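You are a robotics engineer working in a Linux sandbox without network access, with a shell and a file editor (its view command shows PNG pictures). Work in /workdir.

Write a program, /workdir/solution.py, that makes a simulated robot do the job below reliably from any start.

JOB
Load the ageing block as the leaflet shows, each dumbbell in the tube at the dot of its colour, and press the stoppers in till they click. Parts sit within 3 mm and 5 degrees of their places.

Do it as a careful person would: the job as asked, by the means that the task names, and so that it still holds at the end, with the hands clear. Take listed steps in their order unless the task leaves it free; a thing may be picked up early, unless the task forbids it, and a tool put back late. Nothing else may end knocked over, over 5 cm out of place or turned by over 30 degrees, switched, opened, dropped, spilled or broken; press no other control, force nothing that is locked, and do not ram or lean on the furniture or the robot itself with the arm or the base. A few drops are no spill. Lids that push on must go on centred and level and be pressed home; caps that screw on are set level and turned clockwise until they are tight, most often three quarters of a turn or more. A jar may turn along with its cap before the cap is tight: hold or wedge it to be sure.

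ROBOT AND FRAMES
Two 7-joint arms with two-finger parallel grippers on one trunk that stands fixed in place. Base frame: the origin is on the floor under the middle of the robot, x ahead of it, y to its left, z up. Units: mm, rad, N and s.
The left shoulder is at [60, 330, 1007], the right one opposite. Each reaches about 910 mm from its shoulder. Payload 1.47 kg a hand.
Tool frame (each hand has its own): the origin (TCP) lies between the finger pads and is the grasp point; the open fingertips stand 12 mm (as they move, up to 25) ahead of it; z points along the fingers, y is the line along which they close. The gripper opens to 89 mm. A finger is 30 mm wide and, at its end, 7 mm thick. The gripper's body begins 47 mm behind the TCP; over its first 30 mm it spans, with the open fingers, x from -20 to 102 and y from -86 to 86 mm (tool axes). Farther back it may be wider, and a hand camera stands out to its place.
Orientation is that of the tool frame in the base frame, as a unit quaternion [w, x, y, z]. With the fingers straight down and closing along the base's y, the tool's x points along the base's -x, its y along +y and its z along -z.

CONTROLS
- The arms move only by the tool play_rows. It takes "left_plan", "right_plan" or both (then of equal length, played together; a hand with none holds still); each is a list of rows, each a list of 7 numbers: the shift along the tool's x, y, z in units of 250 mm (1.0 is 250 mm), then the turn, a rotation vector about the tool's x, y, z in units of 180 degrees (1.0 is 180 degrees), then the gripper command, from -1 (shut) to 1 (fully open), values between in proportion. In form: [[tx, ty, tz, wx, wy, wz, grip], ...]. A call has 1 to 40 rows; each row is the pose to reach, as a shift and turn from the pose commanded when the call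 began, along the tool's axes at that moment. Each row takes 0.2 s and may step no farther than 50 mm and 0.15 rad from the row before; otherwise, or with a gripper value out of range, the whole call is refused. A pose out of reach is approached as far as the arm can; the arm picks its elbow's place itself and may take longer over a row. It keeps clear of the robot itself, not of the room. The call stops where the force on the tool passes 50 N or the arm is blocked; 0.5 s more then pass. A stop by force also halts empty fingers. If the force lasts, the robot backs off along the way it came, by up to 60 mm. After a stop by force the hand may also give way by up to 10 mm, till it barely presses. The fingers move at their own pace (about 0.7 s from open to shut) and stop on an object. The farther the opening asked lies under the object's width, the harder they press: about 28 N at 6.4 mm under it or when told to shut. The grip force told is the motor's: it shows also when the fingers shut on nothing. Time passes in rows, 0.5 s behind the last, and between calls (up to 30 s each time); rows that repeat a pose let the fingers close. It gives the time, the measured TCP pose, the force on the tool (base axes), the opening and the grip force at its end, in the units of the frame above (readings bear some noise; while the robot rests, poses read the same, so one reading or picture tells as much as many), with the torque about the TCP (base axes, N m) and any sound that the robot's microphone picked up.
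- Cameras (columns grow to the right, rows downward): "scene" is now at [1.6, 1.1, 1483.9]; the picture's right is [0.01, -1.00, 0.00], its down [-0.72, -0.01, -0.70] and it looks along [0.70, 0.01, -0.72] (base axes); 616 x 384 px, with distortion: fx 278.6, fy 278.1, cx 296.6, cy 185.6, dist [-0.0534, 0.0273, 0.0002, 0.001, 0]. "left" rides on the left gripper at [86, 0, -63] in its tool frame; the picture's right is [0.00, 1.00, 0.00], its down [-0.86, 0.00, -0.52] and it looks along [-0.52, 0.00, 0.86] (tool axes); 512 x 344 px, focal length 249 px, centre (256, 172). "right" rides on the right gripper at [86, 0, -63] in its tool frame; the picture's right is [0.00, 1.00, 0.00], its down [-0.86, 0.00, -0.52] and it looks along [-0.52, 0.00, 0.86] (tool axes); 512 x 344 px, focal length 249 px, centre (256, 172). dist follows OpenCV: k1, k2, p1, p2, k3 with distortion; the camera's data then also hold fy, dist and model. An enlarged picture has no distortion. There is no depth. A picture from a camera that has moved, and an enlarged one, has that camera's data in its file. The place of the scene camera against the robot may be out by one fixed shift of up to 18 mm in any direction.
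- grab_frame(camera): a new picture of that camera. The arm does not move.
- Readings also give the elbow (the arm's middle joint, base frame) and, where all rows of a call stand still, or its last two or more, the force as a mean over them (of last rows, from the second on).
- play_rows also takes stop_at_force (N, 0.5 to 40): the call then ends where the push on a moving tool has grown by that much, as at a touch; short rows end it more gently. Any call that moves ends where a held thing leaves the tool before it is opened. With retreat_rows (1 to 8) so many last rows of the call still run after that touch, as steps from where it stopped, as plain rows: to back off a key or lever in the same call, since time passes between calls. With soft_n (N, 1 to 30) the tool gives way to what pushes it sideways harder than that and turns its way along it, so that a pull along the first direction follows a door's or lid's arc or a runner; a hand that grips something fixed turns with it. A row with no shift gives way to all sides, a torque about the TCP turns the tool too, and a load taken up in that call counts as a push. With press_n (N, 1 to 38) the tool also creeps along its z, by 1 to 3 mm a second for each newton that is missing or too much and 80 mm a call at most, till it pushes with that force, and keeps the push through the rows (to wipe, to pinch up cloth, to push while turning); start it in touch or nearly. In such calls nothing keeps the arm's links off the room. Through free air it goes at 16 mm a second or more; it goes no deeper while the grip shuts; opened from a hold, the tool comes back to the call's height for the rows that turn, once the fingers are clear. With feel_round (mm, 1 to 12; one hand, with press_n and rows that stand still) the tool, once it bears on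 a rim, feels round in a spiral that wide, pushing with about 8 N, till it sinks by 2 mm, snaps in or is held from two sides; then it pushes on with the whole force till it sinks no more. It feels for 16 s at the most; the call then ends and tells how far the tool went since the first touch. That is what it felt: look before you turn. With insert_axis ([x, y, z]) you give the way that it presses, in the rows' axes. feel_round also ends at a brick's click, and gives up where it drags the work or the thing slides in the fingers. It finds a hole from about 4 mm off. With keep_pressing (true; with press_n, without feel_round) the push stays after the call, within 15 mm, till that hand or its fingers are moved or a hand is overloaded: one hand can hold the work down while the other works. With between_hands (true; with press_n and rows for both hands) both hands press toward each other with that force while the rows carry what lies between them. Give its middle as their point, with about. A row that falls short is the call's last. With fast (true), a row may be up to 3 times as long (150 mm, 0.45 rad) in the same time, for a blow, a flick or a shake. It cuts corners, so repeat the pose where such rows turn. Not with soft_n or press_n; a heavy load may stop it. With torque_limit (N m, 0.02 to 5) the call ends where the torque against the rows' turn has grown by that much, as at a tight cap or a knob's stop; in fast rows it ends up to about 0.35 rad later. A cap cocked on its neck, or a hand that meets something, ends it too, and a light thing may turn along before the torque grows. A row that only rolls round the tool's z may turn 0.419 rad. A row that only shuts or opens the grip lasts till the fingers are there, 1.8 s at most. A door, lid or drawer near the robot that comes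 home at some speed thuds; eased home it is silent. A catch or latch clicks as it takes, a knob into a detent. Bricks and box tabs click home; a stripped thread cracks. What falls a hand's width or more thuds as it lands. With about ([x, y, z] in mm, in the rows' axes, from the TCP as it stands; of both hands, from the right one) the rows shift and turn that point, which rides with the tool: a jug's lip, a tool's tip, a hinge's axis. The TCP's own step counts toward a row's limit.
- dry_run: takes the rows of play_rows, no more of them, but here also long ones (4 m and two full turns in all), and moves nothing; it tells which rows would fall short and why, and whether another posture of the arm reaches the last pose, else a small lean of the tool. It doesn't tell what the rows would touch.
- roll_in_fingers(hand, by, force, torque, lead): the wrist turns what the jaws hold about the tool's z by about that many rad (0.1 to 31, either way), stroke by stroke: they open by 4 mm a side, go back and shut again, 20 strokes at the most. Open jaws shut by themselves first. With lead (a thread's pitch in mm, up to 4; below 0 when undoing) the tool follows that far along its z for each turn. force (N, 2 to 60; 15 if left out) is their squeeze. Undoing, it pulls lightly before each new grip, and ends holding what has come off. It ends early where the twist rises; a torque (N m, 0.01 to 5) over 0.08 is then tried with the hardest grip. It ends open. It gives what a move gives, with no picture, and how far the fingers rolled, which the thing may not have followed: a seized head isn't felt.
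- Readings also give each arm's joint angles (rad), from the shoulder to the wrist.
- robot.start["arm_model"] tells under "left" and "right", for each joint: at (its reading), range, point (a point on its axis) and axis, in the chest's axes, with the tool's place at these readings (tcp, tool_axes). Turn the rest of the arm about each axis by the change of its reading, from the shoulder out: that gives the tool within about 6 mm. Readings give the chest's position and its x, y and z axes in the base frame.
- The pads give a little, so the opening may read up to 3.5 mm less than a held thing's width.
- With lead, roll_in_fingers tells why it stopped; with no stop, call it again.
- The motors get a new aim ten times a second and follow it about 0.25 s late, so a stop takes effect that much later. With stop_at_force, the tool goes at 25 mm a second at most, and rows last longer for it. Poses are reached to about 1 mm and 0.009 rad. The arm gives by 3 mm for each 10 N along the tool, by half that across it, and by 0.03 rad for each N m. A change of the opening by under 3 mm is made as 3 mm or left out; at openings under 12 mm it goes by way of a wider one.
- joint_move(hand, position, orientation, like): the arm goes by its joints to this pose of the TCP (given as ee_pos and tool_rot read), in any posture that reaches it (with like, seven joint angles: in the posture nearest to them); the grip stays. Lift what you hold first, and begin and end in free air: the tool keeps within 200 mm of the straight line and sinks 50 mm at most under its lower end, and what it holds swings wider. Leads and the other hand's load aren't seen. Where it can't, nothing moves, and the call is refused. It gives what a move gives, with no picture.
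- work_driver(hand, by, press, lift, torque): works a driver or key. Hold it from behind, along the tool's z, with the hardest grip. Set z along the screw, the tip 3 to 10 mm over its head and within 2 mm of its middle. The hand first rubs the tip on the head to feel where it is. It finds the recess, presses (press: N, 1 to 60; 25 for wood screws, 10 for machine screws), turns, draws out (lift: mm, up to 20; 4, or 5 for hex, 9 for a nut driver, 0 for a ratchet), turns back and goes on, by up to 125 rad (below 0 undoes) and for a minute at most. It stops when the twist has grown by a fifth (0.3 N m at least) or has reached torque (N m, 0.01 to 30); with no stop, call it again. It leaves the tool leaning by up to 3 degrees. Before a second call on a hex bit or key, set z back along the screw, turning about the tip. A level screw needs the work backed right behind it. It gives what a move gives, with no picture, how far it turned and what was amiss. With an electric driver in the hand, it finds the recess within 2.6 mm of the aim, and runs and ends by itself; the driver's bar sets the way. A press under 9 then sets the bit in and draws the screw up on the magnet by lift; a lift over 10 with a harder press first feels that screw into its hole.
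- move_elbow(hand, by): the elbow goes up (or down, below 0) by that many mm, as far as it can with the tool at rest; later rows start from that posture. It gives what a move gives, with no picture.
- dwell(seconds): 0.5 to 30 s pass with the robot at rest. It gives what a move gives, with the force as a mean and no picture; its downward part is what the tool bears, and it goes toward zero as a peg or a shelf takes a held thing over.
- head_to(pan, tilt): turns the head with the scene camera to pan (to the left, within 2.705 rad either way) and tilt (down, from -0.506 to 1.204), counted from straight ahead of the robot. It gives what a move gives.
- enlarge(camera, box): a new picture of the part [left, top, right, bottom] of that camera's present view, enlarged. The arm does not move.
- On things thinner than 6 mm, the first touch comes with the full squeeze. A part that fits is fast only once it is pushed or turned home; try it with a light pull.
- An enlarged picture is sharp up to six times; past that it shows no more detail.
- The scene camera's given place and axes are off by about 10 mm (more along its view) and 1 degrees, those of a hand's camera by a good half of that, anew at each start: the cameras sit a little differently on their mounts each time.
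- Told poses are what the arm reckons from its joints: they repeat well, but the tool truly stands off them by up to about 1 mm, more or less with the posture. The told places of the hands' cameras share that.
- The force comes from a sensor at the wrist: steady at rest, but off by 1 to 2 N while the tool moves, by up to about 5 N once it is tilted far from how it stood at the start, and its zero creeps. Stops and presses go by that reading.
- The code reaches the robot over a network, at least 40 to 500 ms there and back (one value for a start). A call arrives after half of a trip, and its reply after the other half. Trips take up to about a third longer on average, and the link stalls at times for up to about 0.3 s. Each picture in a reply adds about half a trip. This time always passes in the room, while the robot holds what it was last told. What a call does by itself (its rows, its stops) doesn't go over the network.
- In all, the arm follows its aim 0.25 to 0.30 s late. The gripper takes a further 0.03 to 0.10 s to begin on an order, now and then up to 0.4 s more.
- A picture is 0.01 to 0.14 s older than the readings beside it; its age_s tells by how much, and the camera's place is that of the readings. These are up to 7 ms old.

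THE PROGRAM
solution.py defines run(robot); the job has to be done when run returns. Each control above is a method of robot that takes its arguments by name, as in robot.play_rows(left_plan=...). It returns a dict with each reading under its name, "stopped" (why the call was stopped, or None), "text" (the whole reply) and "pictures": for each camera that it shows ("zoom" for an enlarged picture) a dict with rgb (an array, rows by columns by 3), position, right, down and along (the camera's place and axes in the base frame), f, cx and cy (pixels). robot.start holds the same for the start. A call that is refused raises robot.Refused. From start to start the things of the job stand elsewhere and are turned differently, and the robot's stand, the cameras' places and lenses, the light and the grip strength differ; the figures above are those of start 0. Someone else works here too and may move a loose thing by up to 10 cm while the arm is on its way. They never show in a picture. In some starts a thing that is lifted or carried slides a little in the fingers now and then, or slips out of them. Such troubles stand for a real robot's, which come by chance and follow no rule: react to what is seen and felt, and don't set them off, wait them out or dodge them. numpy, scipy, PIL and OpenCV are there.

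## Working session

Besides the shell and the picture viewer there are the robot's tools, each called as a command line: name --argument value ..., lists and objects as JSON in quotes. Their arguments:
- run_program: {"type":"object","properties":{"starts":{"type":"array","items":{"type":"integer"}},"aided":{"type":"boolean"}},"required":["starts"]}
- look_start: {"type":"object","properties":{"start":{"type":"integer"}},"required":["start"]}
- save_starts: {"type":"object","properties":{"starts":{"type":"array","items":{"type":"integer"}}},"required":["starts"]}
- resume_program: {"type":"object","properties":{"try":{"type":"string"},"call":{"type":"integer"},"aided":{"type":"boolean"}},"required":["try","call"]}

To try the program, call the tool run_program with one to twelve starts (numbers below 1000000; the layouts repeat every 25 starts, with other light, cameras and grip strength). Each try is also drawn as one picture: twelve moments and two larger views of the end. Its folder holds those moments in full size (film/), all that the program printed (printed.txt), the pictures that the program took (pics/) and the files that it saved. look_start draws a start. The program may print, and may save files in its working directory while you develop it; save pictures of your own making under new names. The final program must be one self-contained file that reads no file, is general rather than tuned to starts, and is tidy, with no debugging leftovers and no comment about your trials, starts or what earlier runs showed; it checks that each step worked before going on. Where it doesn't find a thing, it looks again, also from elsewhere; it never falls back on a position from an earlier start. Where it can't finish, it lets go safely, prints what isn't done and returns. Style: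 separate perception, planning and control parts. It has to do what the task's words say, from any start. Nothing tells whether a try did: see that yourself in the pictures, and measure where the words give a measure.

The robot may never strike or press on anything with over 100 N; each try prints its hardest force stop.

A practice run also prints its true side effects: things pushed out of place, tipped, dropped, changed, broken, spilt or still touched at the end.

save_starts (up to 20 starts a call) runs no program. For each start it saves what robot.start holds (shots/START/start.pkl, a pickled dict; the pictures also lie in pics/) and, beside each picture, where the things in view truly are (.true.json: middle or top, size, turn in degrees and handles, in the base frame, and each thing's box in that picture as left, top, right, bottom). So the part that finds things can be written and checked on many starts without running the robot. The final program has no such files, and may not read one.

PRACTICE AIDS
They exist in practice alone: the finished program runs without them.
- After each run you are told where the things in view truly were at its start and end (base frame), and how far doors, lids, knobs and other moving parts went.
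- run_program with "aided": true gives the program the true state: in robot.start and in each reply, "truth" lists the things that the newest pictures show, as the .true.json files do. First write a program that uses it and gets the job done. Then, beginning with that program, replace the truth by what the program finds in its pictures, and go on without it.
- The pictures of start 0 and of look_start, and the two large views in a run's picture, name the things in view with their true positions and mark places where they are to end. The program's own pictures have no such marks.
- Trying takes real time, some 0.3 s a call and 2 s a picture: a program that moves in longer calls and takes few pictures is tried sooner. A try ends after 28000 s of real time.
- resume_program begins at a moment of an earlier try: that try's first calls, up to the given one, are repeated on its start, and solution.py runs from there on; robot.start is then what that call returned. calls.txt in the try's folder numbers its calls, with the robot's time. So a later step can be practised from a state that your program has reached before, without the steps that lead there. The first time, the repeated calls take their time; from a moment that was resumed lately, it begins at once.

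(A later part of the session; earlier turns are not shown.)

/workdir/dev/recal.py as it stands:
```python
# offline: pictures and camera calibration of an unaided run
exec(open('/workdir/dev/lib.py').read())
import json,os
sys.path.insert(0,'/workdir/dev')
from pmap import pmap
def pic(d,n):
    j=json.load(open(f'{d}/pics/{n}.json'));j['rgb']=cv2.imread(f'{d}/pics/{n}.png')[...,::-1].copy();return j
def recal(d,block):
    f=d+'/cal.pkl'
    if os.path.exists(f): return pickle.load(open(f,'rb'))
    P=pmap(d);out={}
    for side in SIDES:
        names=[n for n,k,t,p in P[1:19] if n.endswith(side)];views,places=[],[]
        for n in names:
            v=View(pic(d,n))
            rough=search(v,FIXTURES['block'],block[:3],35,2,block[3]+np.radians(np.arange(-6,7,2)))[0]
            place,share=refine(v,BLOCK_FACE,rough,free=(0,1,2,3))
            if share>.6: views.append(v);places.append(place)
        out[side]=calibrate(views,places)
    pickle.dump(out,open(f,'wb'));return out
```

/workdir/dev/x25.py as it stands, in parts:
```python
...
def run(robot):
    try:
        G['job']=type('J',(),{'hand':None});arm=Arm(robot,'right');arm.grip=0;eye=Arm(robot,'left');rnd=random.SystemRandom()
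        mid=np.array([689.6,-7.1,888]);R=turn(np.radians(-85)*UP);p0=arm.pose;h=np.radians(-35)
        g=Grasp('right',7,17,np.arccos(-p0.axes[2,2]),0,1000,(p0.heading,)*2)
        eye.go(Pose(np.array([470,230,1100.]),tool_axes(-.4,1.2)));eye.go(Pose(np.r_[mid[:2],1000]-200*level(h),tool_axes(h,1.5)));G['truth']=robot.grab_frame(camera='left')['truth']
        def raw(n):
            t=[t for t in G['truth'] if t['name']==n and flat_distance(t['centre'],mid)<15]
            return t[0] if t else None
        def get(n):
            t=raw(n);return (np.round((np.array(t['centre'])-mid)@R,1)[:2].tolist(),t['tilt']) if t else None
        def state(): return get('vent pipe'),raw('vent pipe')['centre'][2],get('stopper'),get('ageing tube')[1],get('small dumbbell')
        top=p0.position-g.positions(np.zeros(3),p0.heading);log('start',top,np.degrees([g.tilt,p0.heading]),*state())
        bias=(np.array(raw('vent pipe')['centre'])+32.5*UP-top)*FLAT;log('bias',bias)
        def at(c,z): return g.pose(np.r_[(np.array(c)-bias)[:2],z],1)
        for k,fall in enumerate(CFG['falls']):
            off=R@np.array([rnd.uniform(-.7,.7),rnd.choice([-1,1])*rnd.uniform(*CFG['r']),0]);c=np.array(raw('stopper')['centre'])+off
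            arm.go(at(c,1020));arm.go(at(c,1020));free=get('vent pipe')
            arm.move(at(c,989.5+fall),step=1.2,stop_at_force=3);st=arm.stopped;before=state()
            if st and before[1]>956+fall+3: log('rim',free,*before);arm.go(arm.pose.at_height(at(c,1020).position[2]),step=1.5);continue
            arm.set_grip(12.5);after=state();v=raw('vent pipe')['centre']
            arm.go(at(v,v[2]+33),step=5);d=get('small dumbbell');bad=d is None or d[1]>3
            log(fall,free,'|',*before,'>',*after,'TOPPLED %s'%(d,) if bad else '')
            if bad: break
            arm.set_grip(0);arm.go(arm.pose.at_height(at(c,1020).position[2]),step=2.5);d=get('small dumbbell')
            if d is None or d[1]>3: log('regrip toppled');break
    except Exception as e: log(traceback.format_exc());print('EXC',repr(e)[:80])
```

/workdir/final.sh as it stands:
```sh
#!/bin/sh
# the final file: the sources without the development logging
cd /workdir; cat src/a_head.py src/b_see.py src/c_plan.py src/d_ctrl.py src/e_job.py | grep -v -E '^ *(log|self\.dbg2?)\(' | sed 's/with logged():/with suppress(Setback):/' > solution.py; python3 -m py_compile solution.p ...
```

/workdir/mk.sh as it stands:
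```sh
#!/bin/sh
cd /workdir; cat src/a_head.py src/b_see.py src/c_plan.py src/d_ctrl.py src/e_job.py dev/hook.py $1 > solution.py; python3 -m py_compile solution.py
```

```bash
cd /workdir && sed -i "s/np.array(raw('stopper')\['centre'\])+off/np.array(raw('ageing tube')['centre'])+off/" dev/x25.py && ./mk.sh dev/x25.py; for d in runs/093*; do echo $d; awk '/vent pipe [0-9] (left|right)/{v=$0} /stopper [0-9] (left|right)|dumbbell [0-9] (l|r)|thermometer [0-9] (l|r)/{v=""} /held insert/&&v{print substr(v,8,45), substr($0,8)}' $d/log.txt; done
```

```text
runs/093_start107
vent pipe 0 left t31 h-30>-15 c0 w7 z1046 f0   held insert [ 0.17  0.16 -1.02] 0 w 6.8
vent pipe 0 left t31 h-35>-20 c0 w7 z1046 f0   held insert [ 0.38 -0.73  0.68] 0 w 6.8
vent pipe 1 right t34 h20>35 c0 w7 z1083 f0   held insert [ 0.53 -0.02 -0.15] 0 w 6.8
vent pipe 2 right t31 h15>30 c0 w7 z1083 f0   held insert [-0.13  0.14  0.58] 0 w 6.8
vent pipe 3 right t28 h50>35 c1 w7 z1083 f0   held insert [0.31 0.01 0.14] 0 w 6.8
runs/093_start128
vent pipe 0 right t34 h20>25 c0 w7 z1047 f0   held insert [ 0.86  0.81 -1.95] 0 w 6.8
vent pipe 0 right t31 h20>25 c0 w7 z1047 f0   held insert [ 0.68  0.43 -0.52] 0 w 6.8
vent pipe 0 right t31 h20>30 c0 w7 z1047 f0   held insert [1.08 0.73 0.88] 0 w 6.8
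vent pipe 0 right t34 h20>25 c0 w7 z1047 f0   held insert [0.2  0.3  0.55] 0 w 6.8
vent pipe 1 right t31 h20>25 c0 w7 z1084 f0   held insert [0.58 0.44 0.98] 0 w 6.8
vent pipe 2 right t31 h15>30 c0 w7 z1084 f0   held insert [-0.33  0.64 -0.12] 0 w 6.8
vent pipe 3 right t28 h60>40 c2 w7 z1065 f0   held insert [-0.17  0.13  0.74] 0 w 6.8
runs/093_start21
vent pipe 0 right t31 h10>15 c0 w7 z1047 f0   held insert [ 0.48 -0.58 -0.82] 0 w 6.8
vent pipe 0 right t31 h10>20 c0 w7 z1047 f0   held insert [-0.62 -0.79 -0.52] 0 w 6.8
vent pipe 0 right t34 h10>25 c0 w7 z1047 f0   held insert [-0.81 -0.94  0.55] 0 w 6.8
vent pipe 0 right t34 h10>25 c0 w7 z1047 f0   held insert [-0.6  -0.71 -0.05] 0 w 6.8
vent pipe 1 right t31 h5>20 c0 w7 z1084 f0   held insert [-0.52 -1.07  0.58] 0 w 6.8
vent pipe 2 right t31 h5>20 c0 w7 z1084 f0   held insert [-0.02 -0.37 -0.32] 0 w 6.8
vent pipe 3 right t25 h40>25 c1 w7 z1084 f0   held insert [-0.77 -0.89  0.32] 0 w 6.8
runs/093_start22
vent pipe 0 left t31 h-35>-25 c0 w7 z1046 f0   held insert [ 0.17  0.05 -0.62] 0 w 6.8
vent pipe 0 right t31 h20>35 c0 w7 z1046 f0   held insert [ 0.47 -0.25 -0.22] 1 w 6.8
vent pipe 1 right t31 h20>35 c0 w7 z1083 f0   held insert [-0.23  0.55  0.68] 0 w 6.8
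vent pipe 2 right t31 h15>35 c0 w7 z1083 f0   held insert [0.27 0.35 0.28] 0 w 6.8
vent pipe 3 right t28 h40>45 c0 w7 z1083 f0   held insert [0.73 0.94 0.14] 0 w 6.8
```

resume_program --try "105_start205" --call 1141 --aided true

```text
start 205: the program ran to its end; ended at 1814 s after 106 calls; force stops 0; side effects: none; picture: runs/107_start205/film.png
truly, at the start (base frame, mm): ageing block middle [677.0, 44.0, 855.0], turned -85.0 degrees; ageing tube middle [647.0, 435.0, 888.0], turned -85.0 degrees; small dumbbell middle [578.0, 321.0, 875.0], turned -85.0 degrees; vent pipe middle [679.0, -146.0, 873.0], turned -65.0 degrees; ageing tube middle [651.0, 382.0, 888.0], turned -85.0 degrees; small dumbbell middle [568.0, 428.0, 875.0], turned -85.0 degrees; vent pipe middle [697.0, -186.0, 873.0], turned -65.0 degrees; ageing tube middle [656.0, 328.0, 888.0], turned -85.0 degrees; small dumbbell middle [583.0, 267.0, 875.0], turned -85.0 degrees; vent pipe middle [716.0, -226.0, 873.0], turned -65.0 degrees; ageing tube middle [661.0, 274.0, 888.0], turned -85.0 degrees; small dumbbell middle [573.0, 374.0, 875.0], turned -85.0 degrees; vent pipe middle [734.0, -266.0, 873.0], turned -65.0 degrees; dial thermometer middle [753.0, -307.0, 875.0], turned -65.0 degrees; stopper middle [613.0, -187.0, 851.0], turned -65.0 degrees; stopper middle [636.0, -236.0, 851.0], turned -65.0 degrees
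truly, at the end (base frame, mm): ageing block middle [677.0, 44.0, 855.0], turned -85.0 degrees; ageing tube middle [690.0, -7.0, 888.0], turned -108.0 degrees; small dumbbell middle [586.0, 228.0, 831.0], turned 91.0 degrees; vent pipe middle [681.0, 93.0, 956.0], turned -48.0 degrees; ageing tube middle [680.0, 93.0, 888.0], turned -150.0 degrees; small dumbbell middle [681.0, 93.0, 879.0], turned -85.0 degrees; vent pipe middle [685.0, 42.0, 956.0], turned -51.0 degrees; ageing tube middle [676.0, 143.0, 888.0], turned -131.0 degrees; small dumbbell middle [685.0, 42.0, 879.0], turned -85.0 degrees; vent pipe middle [690.0, -7.0, 956.0], turned -41.0 degrees; ageing tube middle [685.0, 42.0, 888.0], turned -110.0 degrees; small dumbbell middle [691.0, -7.0, 879.0], turned -100.0 degrees; vent pipe middle [734.0, -266.0, 873.0], turned -65.0 degrees; dial thermometer middle [753.0, -307.0, 875.0], turned -65.0 degrees; stopper middle [680.0, 93.0, 939.0], turned -49.0 degrees; stopper middle [662.0, -226.0, 851.0], turned -66.0 degrees
```

```bash
cd /workdir; D=$(ls -d runs/* | tail -1); cat $D/log.txt | tr -d '[](),' | cut -c8-
```

```text
start  689.93   -7.58 1033.62 30.8  25.04 0.1 2.4 0 1002.0 None 0 0.8 -1.7 0
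bias 2.07 0.58 0.  
19 -0.3 -2.6 0 | -0.2 -1.6 0 977.0 None 0 0.8 -1.7 0 > -0.1 0.4 0 956.0 None 0 -0.3 -2.6 0 
19 1.1 2.3 0 | 1.1 2.3 1 974.0 None 1 0.7 -2.7 1 > -0.1 0.4 0 956.0 None 0 0.7 -2.7 0 
19 1.0 1.3 0 | 0.0 1.4 0 975.0 None 0 0.7 -2.7 0 > 0.0 1.4 0 956.0 None 0 0.7 -2.7 0 
19 -1.1 -0.5 0 | -0.1 0.4 0 975.0 None 0 0.7 -2.7 0 > -0.1 0.4 0 956.0 None 0 0.7 -2.7 0 
19 0.8 -0.7 0 | -0.2 -1.6 0 975.0 None 1 0.6 -3.7 1 > -0.1 0.4 0 956.0 None 0 0.6 -3.7 2 
19 -0.2 -0.6 1 | 0.8 -0.7 0 975.0 None 0 0.7 -2.7 0 > -0.1 0.4 0 956.0 None 0 0.7 -2.7 0 
19 1.8 -1.8 0 | 0.8 -1.7 0 975.0 None 1 0.6 -3.7 1 > -0.1 0.4 0 956.0 None 0 0.7 -2.7 0 
19 -0.1 0.4 1 | -0.1 0.4 0 975.0 None 0 0.7 -2.7 0 > 0.8 -0.7 0 956.0 None 0 4.5 -5.0 2 
19 1.8 -0.8 1 | 0.9 0.3 0 975.0 None 0 3.5 -4.9 0 > -0.1 0.4 0 956.0 None 0 3.5 -4.9 0 
19 1.0 1.3 0 | 1.0 1.3 0 975.0 None 0 3.5 -4.9 0 > 0.9 0.3 0 956.0 None 0 3.5 -4.9 0 
19 1.8 -0.8 0 | 1.9 0.2 1 975.0 None 0 3.5 -4.9 0 > 0.9 0.3 0 956.0 None 0 3.5 -4.9 0 
19 0.9 0.3 0 | 0.8 -0.7 0 975.0 None 0 3.5 -4.9 0 > 0.8 -0.7 0 956.0 None 0 3.5 -4.9 0 
19 1.1 2.3 0 | 1.1 2.3 0 975.0 None 1 3.5 -4.9 1 > 0.8 -0.7 0 956.0 None 0 3.5 -4.9 1 
19 1.0 1.3 1 | 1.1 2.3 0 975.0 None 1 3.5 -4.9 1 > 0.9 0.3 0 956.0 None 0 3.5 -4.9 1 
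19 1.1 2.3 0 | 1.0 1.3 0 975.0 None 0 3.5 -4.9 0 > 2.9 0.1 1 956.0 None 1 1.0 1.3 12 TOPPLED 0.0 1.4 12
```

```bash
cd /workdir && ./final.sh && md5sum solution.py && wc -l solution.py && ls runs | tail -5
```

```text
366b5e528a5ff7d34cc51d3a1d977a89  solution.py
1626 solution.py
105_start207
105_start208
105_start229
106_start205
107_start205
```

run_program --starts '[209,210,212,221,222]'

```text
start 209: the program ran to its end; ended at 1727 s after 1138 calls; force stops 0; side effects: none; picture: runs/108_start209/film.png
truly, at the start (base frame, mm): ageing block middle [644.0, 140.0, 855.0], turned -90.0 degrees; ageing tube middle [652.0, 520.0, 888.0], turned -71.0 degrees; small dumbbell middle [612.0, 392.0, 875.0], turned -71.0 degrees; vent pipe middle [695.0, -49.0, 873.0], turned -102.0 degrees; ageing tube middle [669.0, 469.0, 888.0], turned -71.0 degrees; small dumbbell middle [577.0, 494.0, 875.0], turned -71.0 degrees; vent pipe middle [686.0, -92.0, 873.0], turned -102.0 degrees; ageing tube middle [687.0, 418.0, 888.0], turned -71.0 degrees; small dumbbell middle [630.0, 341.0, 875.0], turned -71.0 degrees; vent pipe middle [677.0, -135.0, 873.0], turned -102.0 degrees; ageing tube middle [704.0, 367.0, 888.0], turned -71.0 degrees; small dumbbell middle [594.0, 443.0, 875.0], turned -71.0 degrees; vent pipe middle [668.0, -178.0, 873.0], turned -102.0 degrees; dial thermometer middle [659.0, -222.0, 875.0], turned -102.0 degrees; stopper middle [619.0, -42.0, 851.0], turned -102.0 degrees; stopper middle [608.0, -95.0, 851.0], turned -102.0 degrees
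truly, at the end (base frame, mm): ageing block middle [644.0, 140.0, 855.0], turned -90.0 degrees; ageing tube middle [651.0, 189.0, 888.0], turned -91.0 degrees; vent pipe middle [653.0, 240.0, 956.0], turned -91.0 degrees; ageing tube middle [652.0, 239.0, 888.0], turned -45.0 degrees; vent pipe middle [652.0, 189.0, 956.0], turned -89.0 degrees; ageing tube middle [652.0, 139.0, 888.0], turned -122.0 degrees; vent pipe middle [652.0, 139.0, 956.0], turned -87.0 degrees; ageing tube middle [652.0, 89.0, 888.0], turned -71.0 degrees; small dumbbell middle [652.0, 88.0, 879.0], turned -90.0 degrees; vent pipe middle [653.0, 88.0, 956.0], turned -105.0 degrees; dial thermometer middle [652.0, 37.0, 875.0], turned -61.0 degrees; stopper middle [651.0, 189.0, 939.0], turned -93.0 degrees; stopper middle [652.0, 139.0, 939.0], turned -93.0 degrees; stopper middle [652.0, 89.0, 939.0], turned -91.0 degrees; stopper middle [652.0, 239.0, 939.0], turned -67.0 degrees; parts board middle [636.0, 429.0, 845.0], turned -71.0 degrees
The block is loaded.

start 210: the program ran to its end; ended at 1624 s after 1053 calls; force stops 0; side effects: none; picture: runs/108_start210/film.png
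truly, at the start (base frame, mm): ageing block middle [653.0, -4.0, 855.0], turned -81.0 degrees; ageing tube middle [644.0, 378.0, 888.0], turned -86.0 degrees; small dumbbell middle [573.0, 264.0, 875.0], turned -86.0 degrees; vent pipe middle [745.0, -196.0, 873.0], turned -101.0 degrees; ageing tube middle [648.0, 324.0, 888.0], turned -86.0 degrees; small dumbbell middle [565.0, 372.0, 875.0], turned -86.0 degrees; vent pipe middle [736.0, -239.0, 873.0], turned -101.0 degrees; ageing tube middle [652.0, 270.0, 888.0], turned -86.0 degrees; small dumbbell middle [577.0, 211.0, 875.0], turned -86.0 degrees; vent pipe middle [727.0, -282.0, 873.0], turned -101.0 degrees; ageing tube middle [656.0, 216.0, 888.0], turned -86.0 degrees; small dumbbell middle [569.0, 318.0, 875.0], turned -86.0 degrees; vent pipe middle [719.0, -326.0, 873.0], turned -101.0 degrees; dial thermometer middle [710.0, -370.0, 875.0], turned -101.0 degrees; stopper middle [668.0, -190.0, 851.0], turned -101.0 degrees; stopper middle [658.0, -243.0, 851.0], turned -101.0 degrees
truly, at the end (base frame, mm): ageing block middle [653.0, -4.0, 855.0], turned -81.0 degrees; ageing tube middle [653.0, 45.0, 888.0], turned -146.0 degrees; vent pipe middle [645.0, 95.0, 956.0], turned -77.0 degrees; ageing tube middle [645.0, 94.0, 888.0], turned -129.0 degrees; small dumbbell middle [653.0, 45.0, 879.0], turned -81.0 degrees; ageing tube middle [660.0, -4.0, 888.0], turned -106.0 degrees; small dumbbell middle [661.0, -4.0, 879.0], turned -81.0 degrees; ageing tube middle [669.0, -53.0, 888.0], turned -86.0 degrees; small dumbbell middle [670.0, -54.0, 879.0], turned -81.0 degrees; vent pipe middle [669.0, -53.0, 956.0], turned -110.0 degrees; dial thermometer middle [677.0, -105.0, 875.0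], turned -46.0 degrees; stopper middle [645.0, 94.0, 939.0], turned -93.0 degrees; stopper middle [653.0, 45.0, 939.0], turned -101.0 degrees; stopper middle [660.0, -4.0, 939.0], turned -97.0 degrees; stopper middle [669.0, -53.0, 939.0], turned -85.0 degrees; parts board middle [606.0, 294.0, 845.0], turned -86.0 degrees
The block is loaded.

start 212: the program ran to its end; ended at 1684 s after 968 calls; force stops 0; side effects: none; picture: runs/108_start212/film.png
truly, at the start (base frame, mm): ageing block middle [686.0, 62.0, 855.0], turned -116.0 degrees; ageing tube middle [725.0, 408.0, 888.0], turned -101.0 degrees; small dumbbell middle [627.0, 317.0, 875.0], turned -101.0 degrees; ageing tube middle [714.0, 355.0, 888.0], turned -101.0 degrees; ageing tube middle [704.0, 302.0, 888.0], turned -101.0 degrees; small dumbbell middle [616.0, 264.0, 875.0], turned -101.0 degrees; vent pipe middle [748.0, -256.0, 873.0], turned -88.0 degrees; ageing tube middle [694.0, 249.0, 888.0], turned -101.0 degrees; vent pipe middle [750.0, -300.0, 873.0], turned -88.0 degrees; dial thermometer middle [752.0, -345.0, 875.0], turned -88.0 degrees; stopper middle [670.0, -180.0, 851.0], turned -88.0 degrees; stopper middle [672.0, -234.0, 851.0], turned -88.0 degrees; stopper middle [674.0, -288.0, 851.0], turned -88.0 degrees; stopper middle [676.0, -342.0, 851.0], turned -88.0 degrees; guide bar middle [604.0, 735.0, 851.0], turned -90.0 degrees; spacer disc middle [664.0, 680.0, 847.0], turned -90.0 degrees
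truly, at the end (base frame, mm): ageing block middle [686.0, 62.0, 855.0], turned -116.0 degrees; ageing tube middle [670.0, 12.0, 888.0], turned -126.0 degrees; vent pipe middle [735.0, 148.0, 956.0], turned -74.0 degrees; ageing tube middle [691.0, 57.0, 888.0], turned -116.0 degrees; vent pipe middle [713.0, 101.0, 956.0], turned -72.0 degrees; ageing tube middle [714.0, 102.0, 888.0], turned -116.0 degrees; vent pipe middle [691.0, 57.0, 956.0], turned -76.0 degrees; ageing tube middle [735.0, 147.0, 888.0], turned -106.0 degrees; small dumbbell middle [670.0, 11.0, 879.0], turned -116.0 degrees; dial thermometer middle [648.0, -34.0, 874.0], turned -59.0 degrees; stopper middle [735.0, 147.0, 939.0], turned -65.0 degrees; stopper middle [714.0, 102.0, 939.0], turned -94.0 degrees; stopper middle [691.0, 57.0, 939.0], turned -93.0 degrees; stopper middle [670.0, 12.0, 939.0], turned -68.0 degrees; parts board middle [666.0, 337.0, 845.0], turned -101.0 degrees
truly, parts that move: third island drawer slides from 0 (shut) to 360 (open) mm: 0 at the start, 0 to 0 on the way, 0 at the end
The block is loaded.

start 221: the program ran to its end; ended at 1551 s after 964 calls; force stops 0; side effects: none; picture: runs/108_start221/film.png
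truly, at the start (base frame, mm): ageing block middle [695.0, -60.0, 855.0], turned -109.0 degrees; ageing tube middle [740.0, 324.0, 888.0], turned -109.0 degrees; small dumbbell middle [631.0, 248.0, 875.0], turned -109.0 degrees; vent pipe middle [686.0, -262.0, 873.0], turned -103.0 degrees; ageing tube middle [723.0, 273.0, 888.0], turned -109.0 degrees; vent pipe middle [676.0, -305.0, 873.0], turned -103.0 degrees; ageing tube middle [705.0, 222.0, 888.0], turned -109.0 degrees; small dumbbell middle [613.0, 197.0, 875.0], turned -109.0 degrees; vent pipe middle [666.0, -348.0, 873.0], turned -103.0 degrees; ageing tube middle [688.0, 171.0, 888.0], turned -109.0 degrees; small dumbbell middle [648.0, 299.0, 875.0], turned -109.0 degrees; vent pipe middle [656.0, -390.0, 873.0], turned -103.0 degrees; stopper middle [610.0, -254.0, 851.0], turned -103.0 degrees; stopper middle [598.0, -306.0, 851.0], turned -103.0 degrees; stopper middle [585.0, -359.0, 851.0], turned -103.0 degrees; stopper middle [573.0, -411.0, 851.0], turned -103.0 degrees
truly, at the end (base frame, mm): ageing block middle [695.0, -60.0, 855.0], turned -109.0 degrees; small dumbbell middle [735.0, 28.0, 879.0], turned -114.0 degrees; ageing tube middle [718.0, -17.0, 888.0], turned -108.0 degrees; ageing tube middle [702.0, -65.0, 888.0], turned -109.0 degrees; ageing tube middle [686.0, -112.0, 888.0], turned -124.0 degrees; small dumbbell middle [686.0, -113.0, 879.0], turned -109.0 degrees; vent pipe middle [686.0, -112.0, 956.0], turned -112.0 degrees; dial thermometer middle [669.0, -161.0, 875.0], turned -63.0 degrees; stopper middle [734.0, 30.0, 939.0], turned -99.0 degrees; stopper middle [718.0, -17.0, 939.0], turned -98.0 degrees; stopper middle [702.0, -65.0, 939.0], turned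 -103.0 degrees; stopper middle [686.0, -112.0, 939.0], turned -84.0 degrees; parts board middle [623.0, -340.0, 850.0], turned -103.0 degrees; parts board middle [673.0, 262.0, 845.0], turned -109.0 degrees; guide bar middle [604.0, 635.0, 851.0], turned -90.0 degrees
truly, parts that move: third island drawer slides from 0 (shut) to 360 (open) mm: 0 at the start, 0 to 0 on the way, 0 at the end; fourth island drawer slides from 0 (shut) to 360 (open) mm: 0 at the start, 0 to 0 on the way, 0 at the end
The block is loaded.

start 222: the program ran to its end; ended at 1953 s after 1082 calls; force stops 0; side effects: none; picture: runs/108_start222/film.png
truly, at the start (base frame, mm): ageing block middle [599.0, 129.0, 855.0], turned 15.0 degrees; ageing tube middle [653.0, 411.0, 888.0], turned -93.0 degrees; small dumbbell middle [569.0, 308.0, 875.0], turned -93.0 degrees; vent pipe middle [662.0, -131.0, 873.0], turned -107.0 degrees; ageing tube middle [650.0, 357.0, 888.0], turned -93.0 degrees; vent pipe middle [649.0, -173.0, 873.0], turned -107.0 degrees; ageing tube middle [648.0, 304.0, 888.0], turned -93.0 degrees; small dumbbell middle [566.0, 254.0, 875.0], turned -93.0 degrees; vent pipe middle [637.0, -215.0, 873.0], turned -107.0 degrees; ageing tube middle [645.0, 250.0, 888.0], turned -93.0 degrees; small dumbbell middle [572.0, 362.0, 875.0], turned -93.0 degrees; vent pipe middle [624.0, -258.0, 873.0], turned -107.0 degrees; dial thermometer middle [611.0, -301.0, 875.0], turned -107.0 degrees; stopper middle [587.0, -118.0, 851.0], turned -107.0 degrees; stopper middle [571.0, -169.0, 851.0], turned -107.0 degrees; stopper middle [555.0, -221.0, 851.0], turned -107.0 degrees
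truly, at the end (base frame, mm): ageing block middle [599.0, 129.0, 855.0], turned 15.0 degrees; ageing tube middle [502.0, 110.0, 888.0], turned -108.0 degrees; small dumbbell middle [503.0, 111.0, 879.0], turned -165.0 degrees; vent pipe middle [647.0, 150.0, 956.0], turned -93.0 degrees; ageing tube middle [550.0, 124.0, 888.0], turned -93.0 degrees; small dumbbell middle [551.0, 123.0, 879.0], turned -165.0 degrees; vent pipe middle [598.0, 137.0, 956.0], turned -96.0 degrees; ageing tube middle [598.0, 137.0, 888.0], turned -93.0 degrees; small dumbbell middle [599.0, 136.0, 879.0], turned -165.0 degrees; vent pipe middle [550.0, 124.0, 956.0], turned -88.0 degrees; ageing tube middle [647.0, 150.0, 888.0], turned -103.0 degrees; vent pipe middle [501.0, 110.0, 956.0], turned -101.0 degrees; dial thermometer middle [695.0, 164.0, 875.0], turned -140.0 degrees; stopper middle [647.0, 150.0, 939.0], turned -100.0 degrees; stopper middle [598.0, 137.0, 939.0], turned -93.0 degrees; stopper middle [502.0, 110.0, 939.0], turned -92.0 degrees
truly, parts that move: third island drawer slides from 0 (shut) to 360 (open) mm: 0 at the start, 0 to 0 on the way, 0 at the end; fourth island drawer slides from 0 (shut) to 360 (open) mm: 0 at the start, 0 to 0 on the way, 0 at the end
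The block is loaded.
```

```bash
cd /workdir && cat dev/holes.py && python dev/holes.py runs/108_start* ; ls runs/108_start209 | head; ls runs/108_start209/pics | wc -l
```

```text
# sheet of the plumb views through the stoppers' holes of unaided runs
import sys
exec(open('/workdir/dev/recal.py').read())
ims=[]
for d in sys.argv[1:]:
    row_=[]
    for n,k,t,p in pmap(d):
        if not n.endswith('zoom') or not 1117<p[2]<1128: continue
        j=pic(d,n)
        if j['along'][2]>-0.8: continue
        im=j['rgb'].astype(float);red=(im[...,0]>1.6*im[...,1])&(im[...,0]>70)
        lab,c=ndimage.label(ndimage.binary_fill_holes(red)&~red)
        if not c: continue
        sizes=ndimage.sum(lab>0,lab,range(1,c+1));i=np.argmax(sizes)+1;y,x=ndimage.center_of_mass(lab==i)
        r=j['f']*6.5/170
        if not .4<sizes[i-1]/(np.pi*(r*4/6.5)**2)<1.5: continue
        M=np.array([[80/r,0,80-x*80/r],[0,80/r,80-y*80/r]]);c=cv2.warpAffine(j['rgb'][...,::-1],M,(160,160),flags=cv2.INTER_CUBIC)
        c=(255*(c/255.)**.55).astype('u1');cv2.putText(c,'%s %d'%(d[-3:],k),(2,12),0,.42,(0,0,0),1);cv2.putText(c,'%.0f %.0f'%tuple(p[:2]),(2,156),0,.42,(0,0,0),1);row_.append(c)
    ims+=(row_+[np.zeros((160,160,3),'u1')]*5)[:5]
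sheet(ims,10)
calls.txt
film
film.png
pics
printed.txt
solution.py
328
```

View /workdir/pics/s.png

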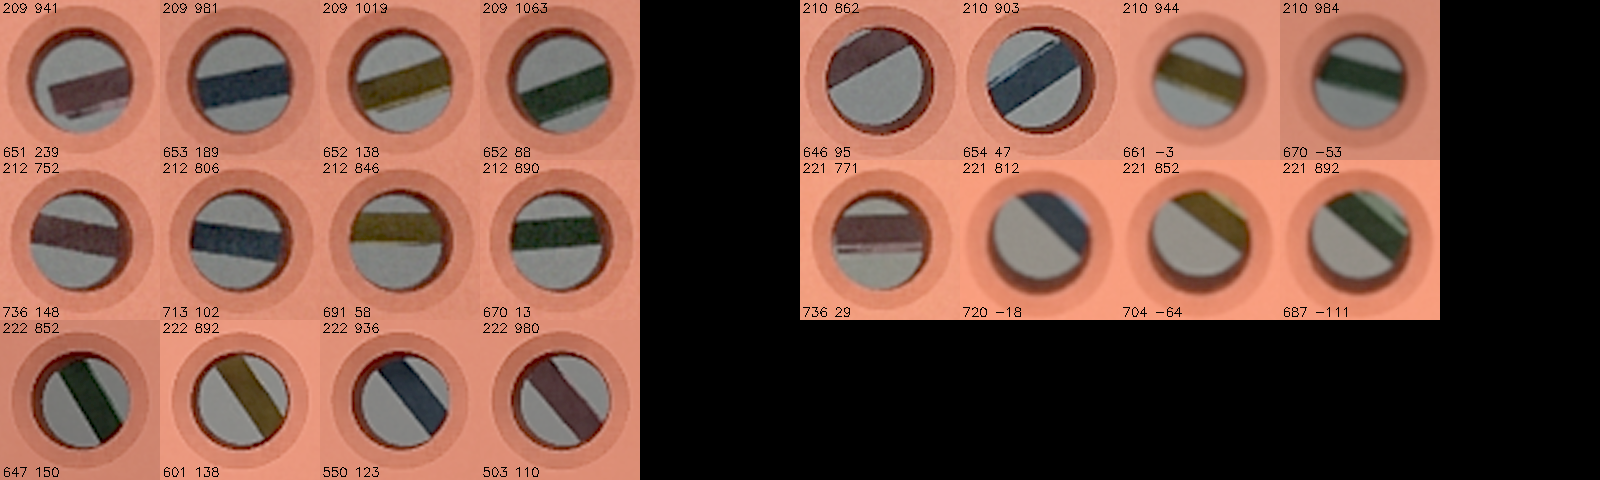

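```bash
cd /workdir && cat dev/recal.py | head -60; sed -n 1,90p src/a_head.py; cat runs/108_start209/printed.txt; sed -n 925,950p runs/108_start209/calls.txt | cut -c1-220
```

```text
# offline: pictures and camera calibration of an unaided run
exec(open('/workdir/dev/lib.py').read())
import json,os
sys.path.insert(0,'/workdir/dev')
from pmap import pmap
def pic(d,n):
    j=json.load(open(f'{d}/pics/{n}.json'));j['rgb']=cv2.imread(f'{d}/pics/{n}.png')[...,::-1].copy();return j
def recal(d,block):
    f=d+'/cal.pkl'
    if os.path.exists(f): return pickle.load(open(f,'rb'))
    P=pmap(d);out={}
    for side in SIDES:
        names=[n for n,k,t,p in P[1:19] if n.endswith(side)];views,places=[],[]
        for n in names:
            v=View(pic(d,n))
            rough=search(v,FIXTURES['block'],block[:3],35,2,block[3]+np.radians(np.arange(-6,7,2)))[0]
            place,share=refine(v,BLOCK_FACE,rough,free=(0,1,2,3))
            if share>.6: views.append(v);places.append(place)
        out[side]=calibrate(views,places)
    pickle.dump(out,open(f,'wb'));return out
"""Loads the ageing block in the leaflet's order: tubes, dumbbells by colour, stoppers, vent pipes, thermometer.

Perception fits the outlines of the block, the boards and the parts to the pictures of the hand cameras.
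Planning picks, for each part, the arm and the way of holding it that reach both its slot and its seat.
Control carries that out and checks each step by sight, feel or sound. After a setback it looks again, picks up
what has fallen and stands up a dumbbell that leans.
Lengths are in mm, angles in rad and forces in N; places are in the base frame unless said otherwise.
"""

import copy
import itertools
from contextlib import contextmanager, suppress
from dataclasses import dataclass, field, replace

import cv2
import numpy as np
from scipy import ndimage
from scipy.optimize import least_squares, linear_sum_assignment
from scipy.spatial.transform import Rotation

# ------------------------------------------------------------------ geometry

UP = np.array([0.0, 0.0, 1.0])
FLAT = np.array([1.0, 1.0, 0.0])


def turn(vector):
    return Rotation.from_rotvec(vector).as_matrix()


def turn_vector(matrix):
    return Rotation.from_matrix(matrix).as_rotvec()


def level(angle):
    """Horizontal unit vector(s) at an angle from the base's x axis."""
    return np.stack([np.cos(angle), np.sin(angle), np.zeros_like(angle)], axis=-1)


def wrapped(angle, period=2 * np.pi):
    return (angle + period / 2) % period - period / 2


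def unit(vector):
    return vector / np.linalg.norm(vector)


def flat_distance(a, b):
    return np.linalg.norm((np.asarray(a) - b)[..., :2], axis=-1)


@dataclass(frozen=True)
class Pose:
    """A position, and a rotation whose columns are the x, y and z axes."""
    position: np.ndarray
    axes: np.ndarray

    def shifted(self, shift):
        return Pose(self.position + shift, self.axes)

    def point(self, offset):
        return self.position + self.axes @ offset

    def at_height(self, height):
        return self.shifted((height - self.position[2]) * UP)

    @property
    def heading(self):
        """The way that a hand faces whose fingers close along a level line."""
        return np.arctan2(self.axes[0, 1], -self.axes[1, 1])

    def turned(self, vector, about):
        return Pose(about + turn(vector) @ (self.position - about), turn(vector) @ self.axes)

    def towards(self, other, share):
        swing = turn_vector(self.axes.T @ other.axes)
        return Pose(self.position + share * (other.position - self.position), self.axes @ turn(share * swing))


def row(xs, y):
    return np.array([[x, y, 0.0] for x in xs])


def in_base(place, points):
    """Points given in a thing's own axes, for that thing at a place (x, y, z, yaw)."""
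    return points @ turn(place[3] * UP).T + place[:3]


# ------------------------------------------------------- the kit and the hand

The block is loaded.
925 1389.9 s play_rows
926 1391.9 s play_rows
927 1393.9 s play_rows
928 1402.0 s play_rows
929 1402.8 s play_rows
930 1404.1 s play_rows
931 1404.2 s enlarge
932 1405.1 s play_rows
933 1406.3 s play_rows
934 1410.0 s play_rows
935 1412.2 s play_rows
936 1413.0 s joint_move
937 1415.0 s play_rows
938 1416.0 s play_rows
939 1417.3 s play_rows
940 1417.3 s grab_frame
941 1417.6 s enlarge
942 1420.7 s play_rows
943 1422.5 s play_rows
944 1423.4 s joint_move
945 1423.5 s dry_run
946 1427.3 s play_rows
947 1427.3 s grab_frame
948 1429.3 s play_rows
949 1431.4 s play_rows
950 1431.4 s dry_run
```

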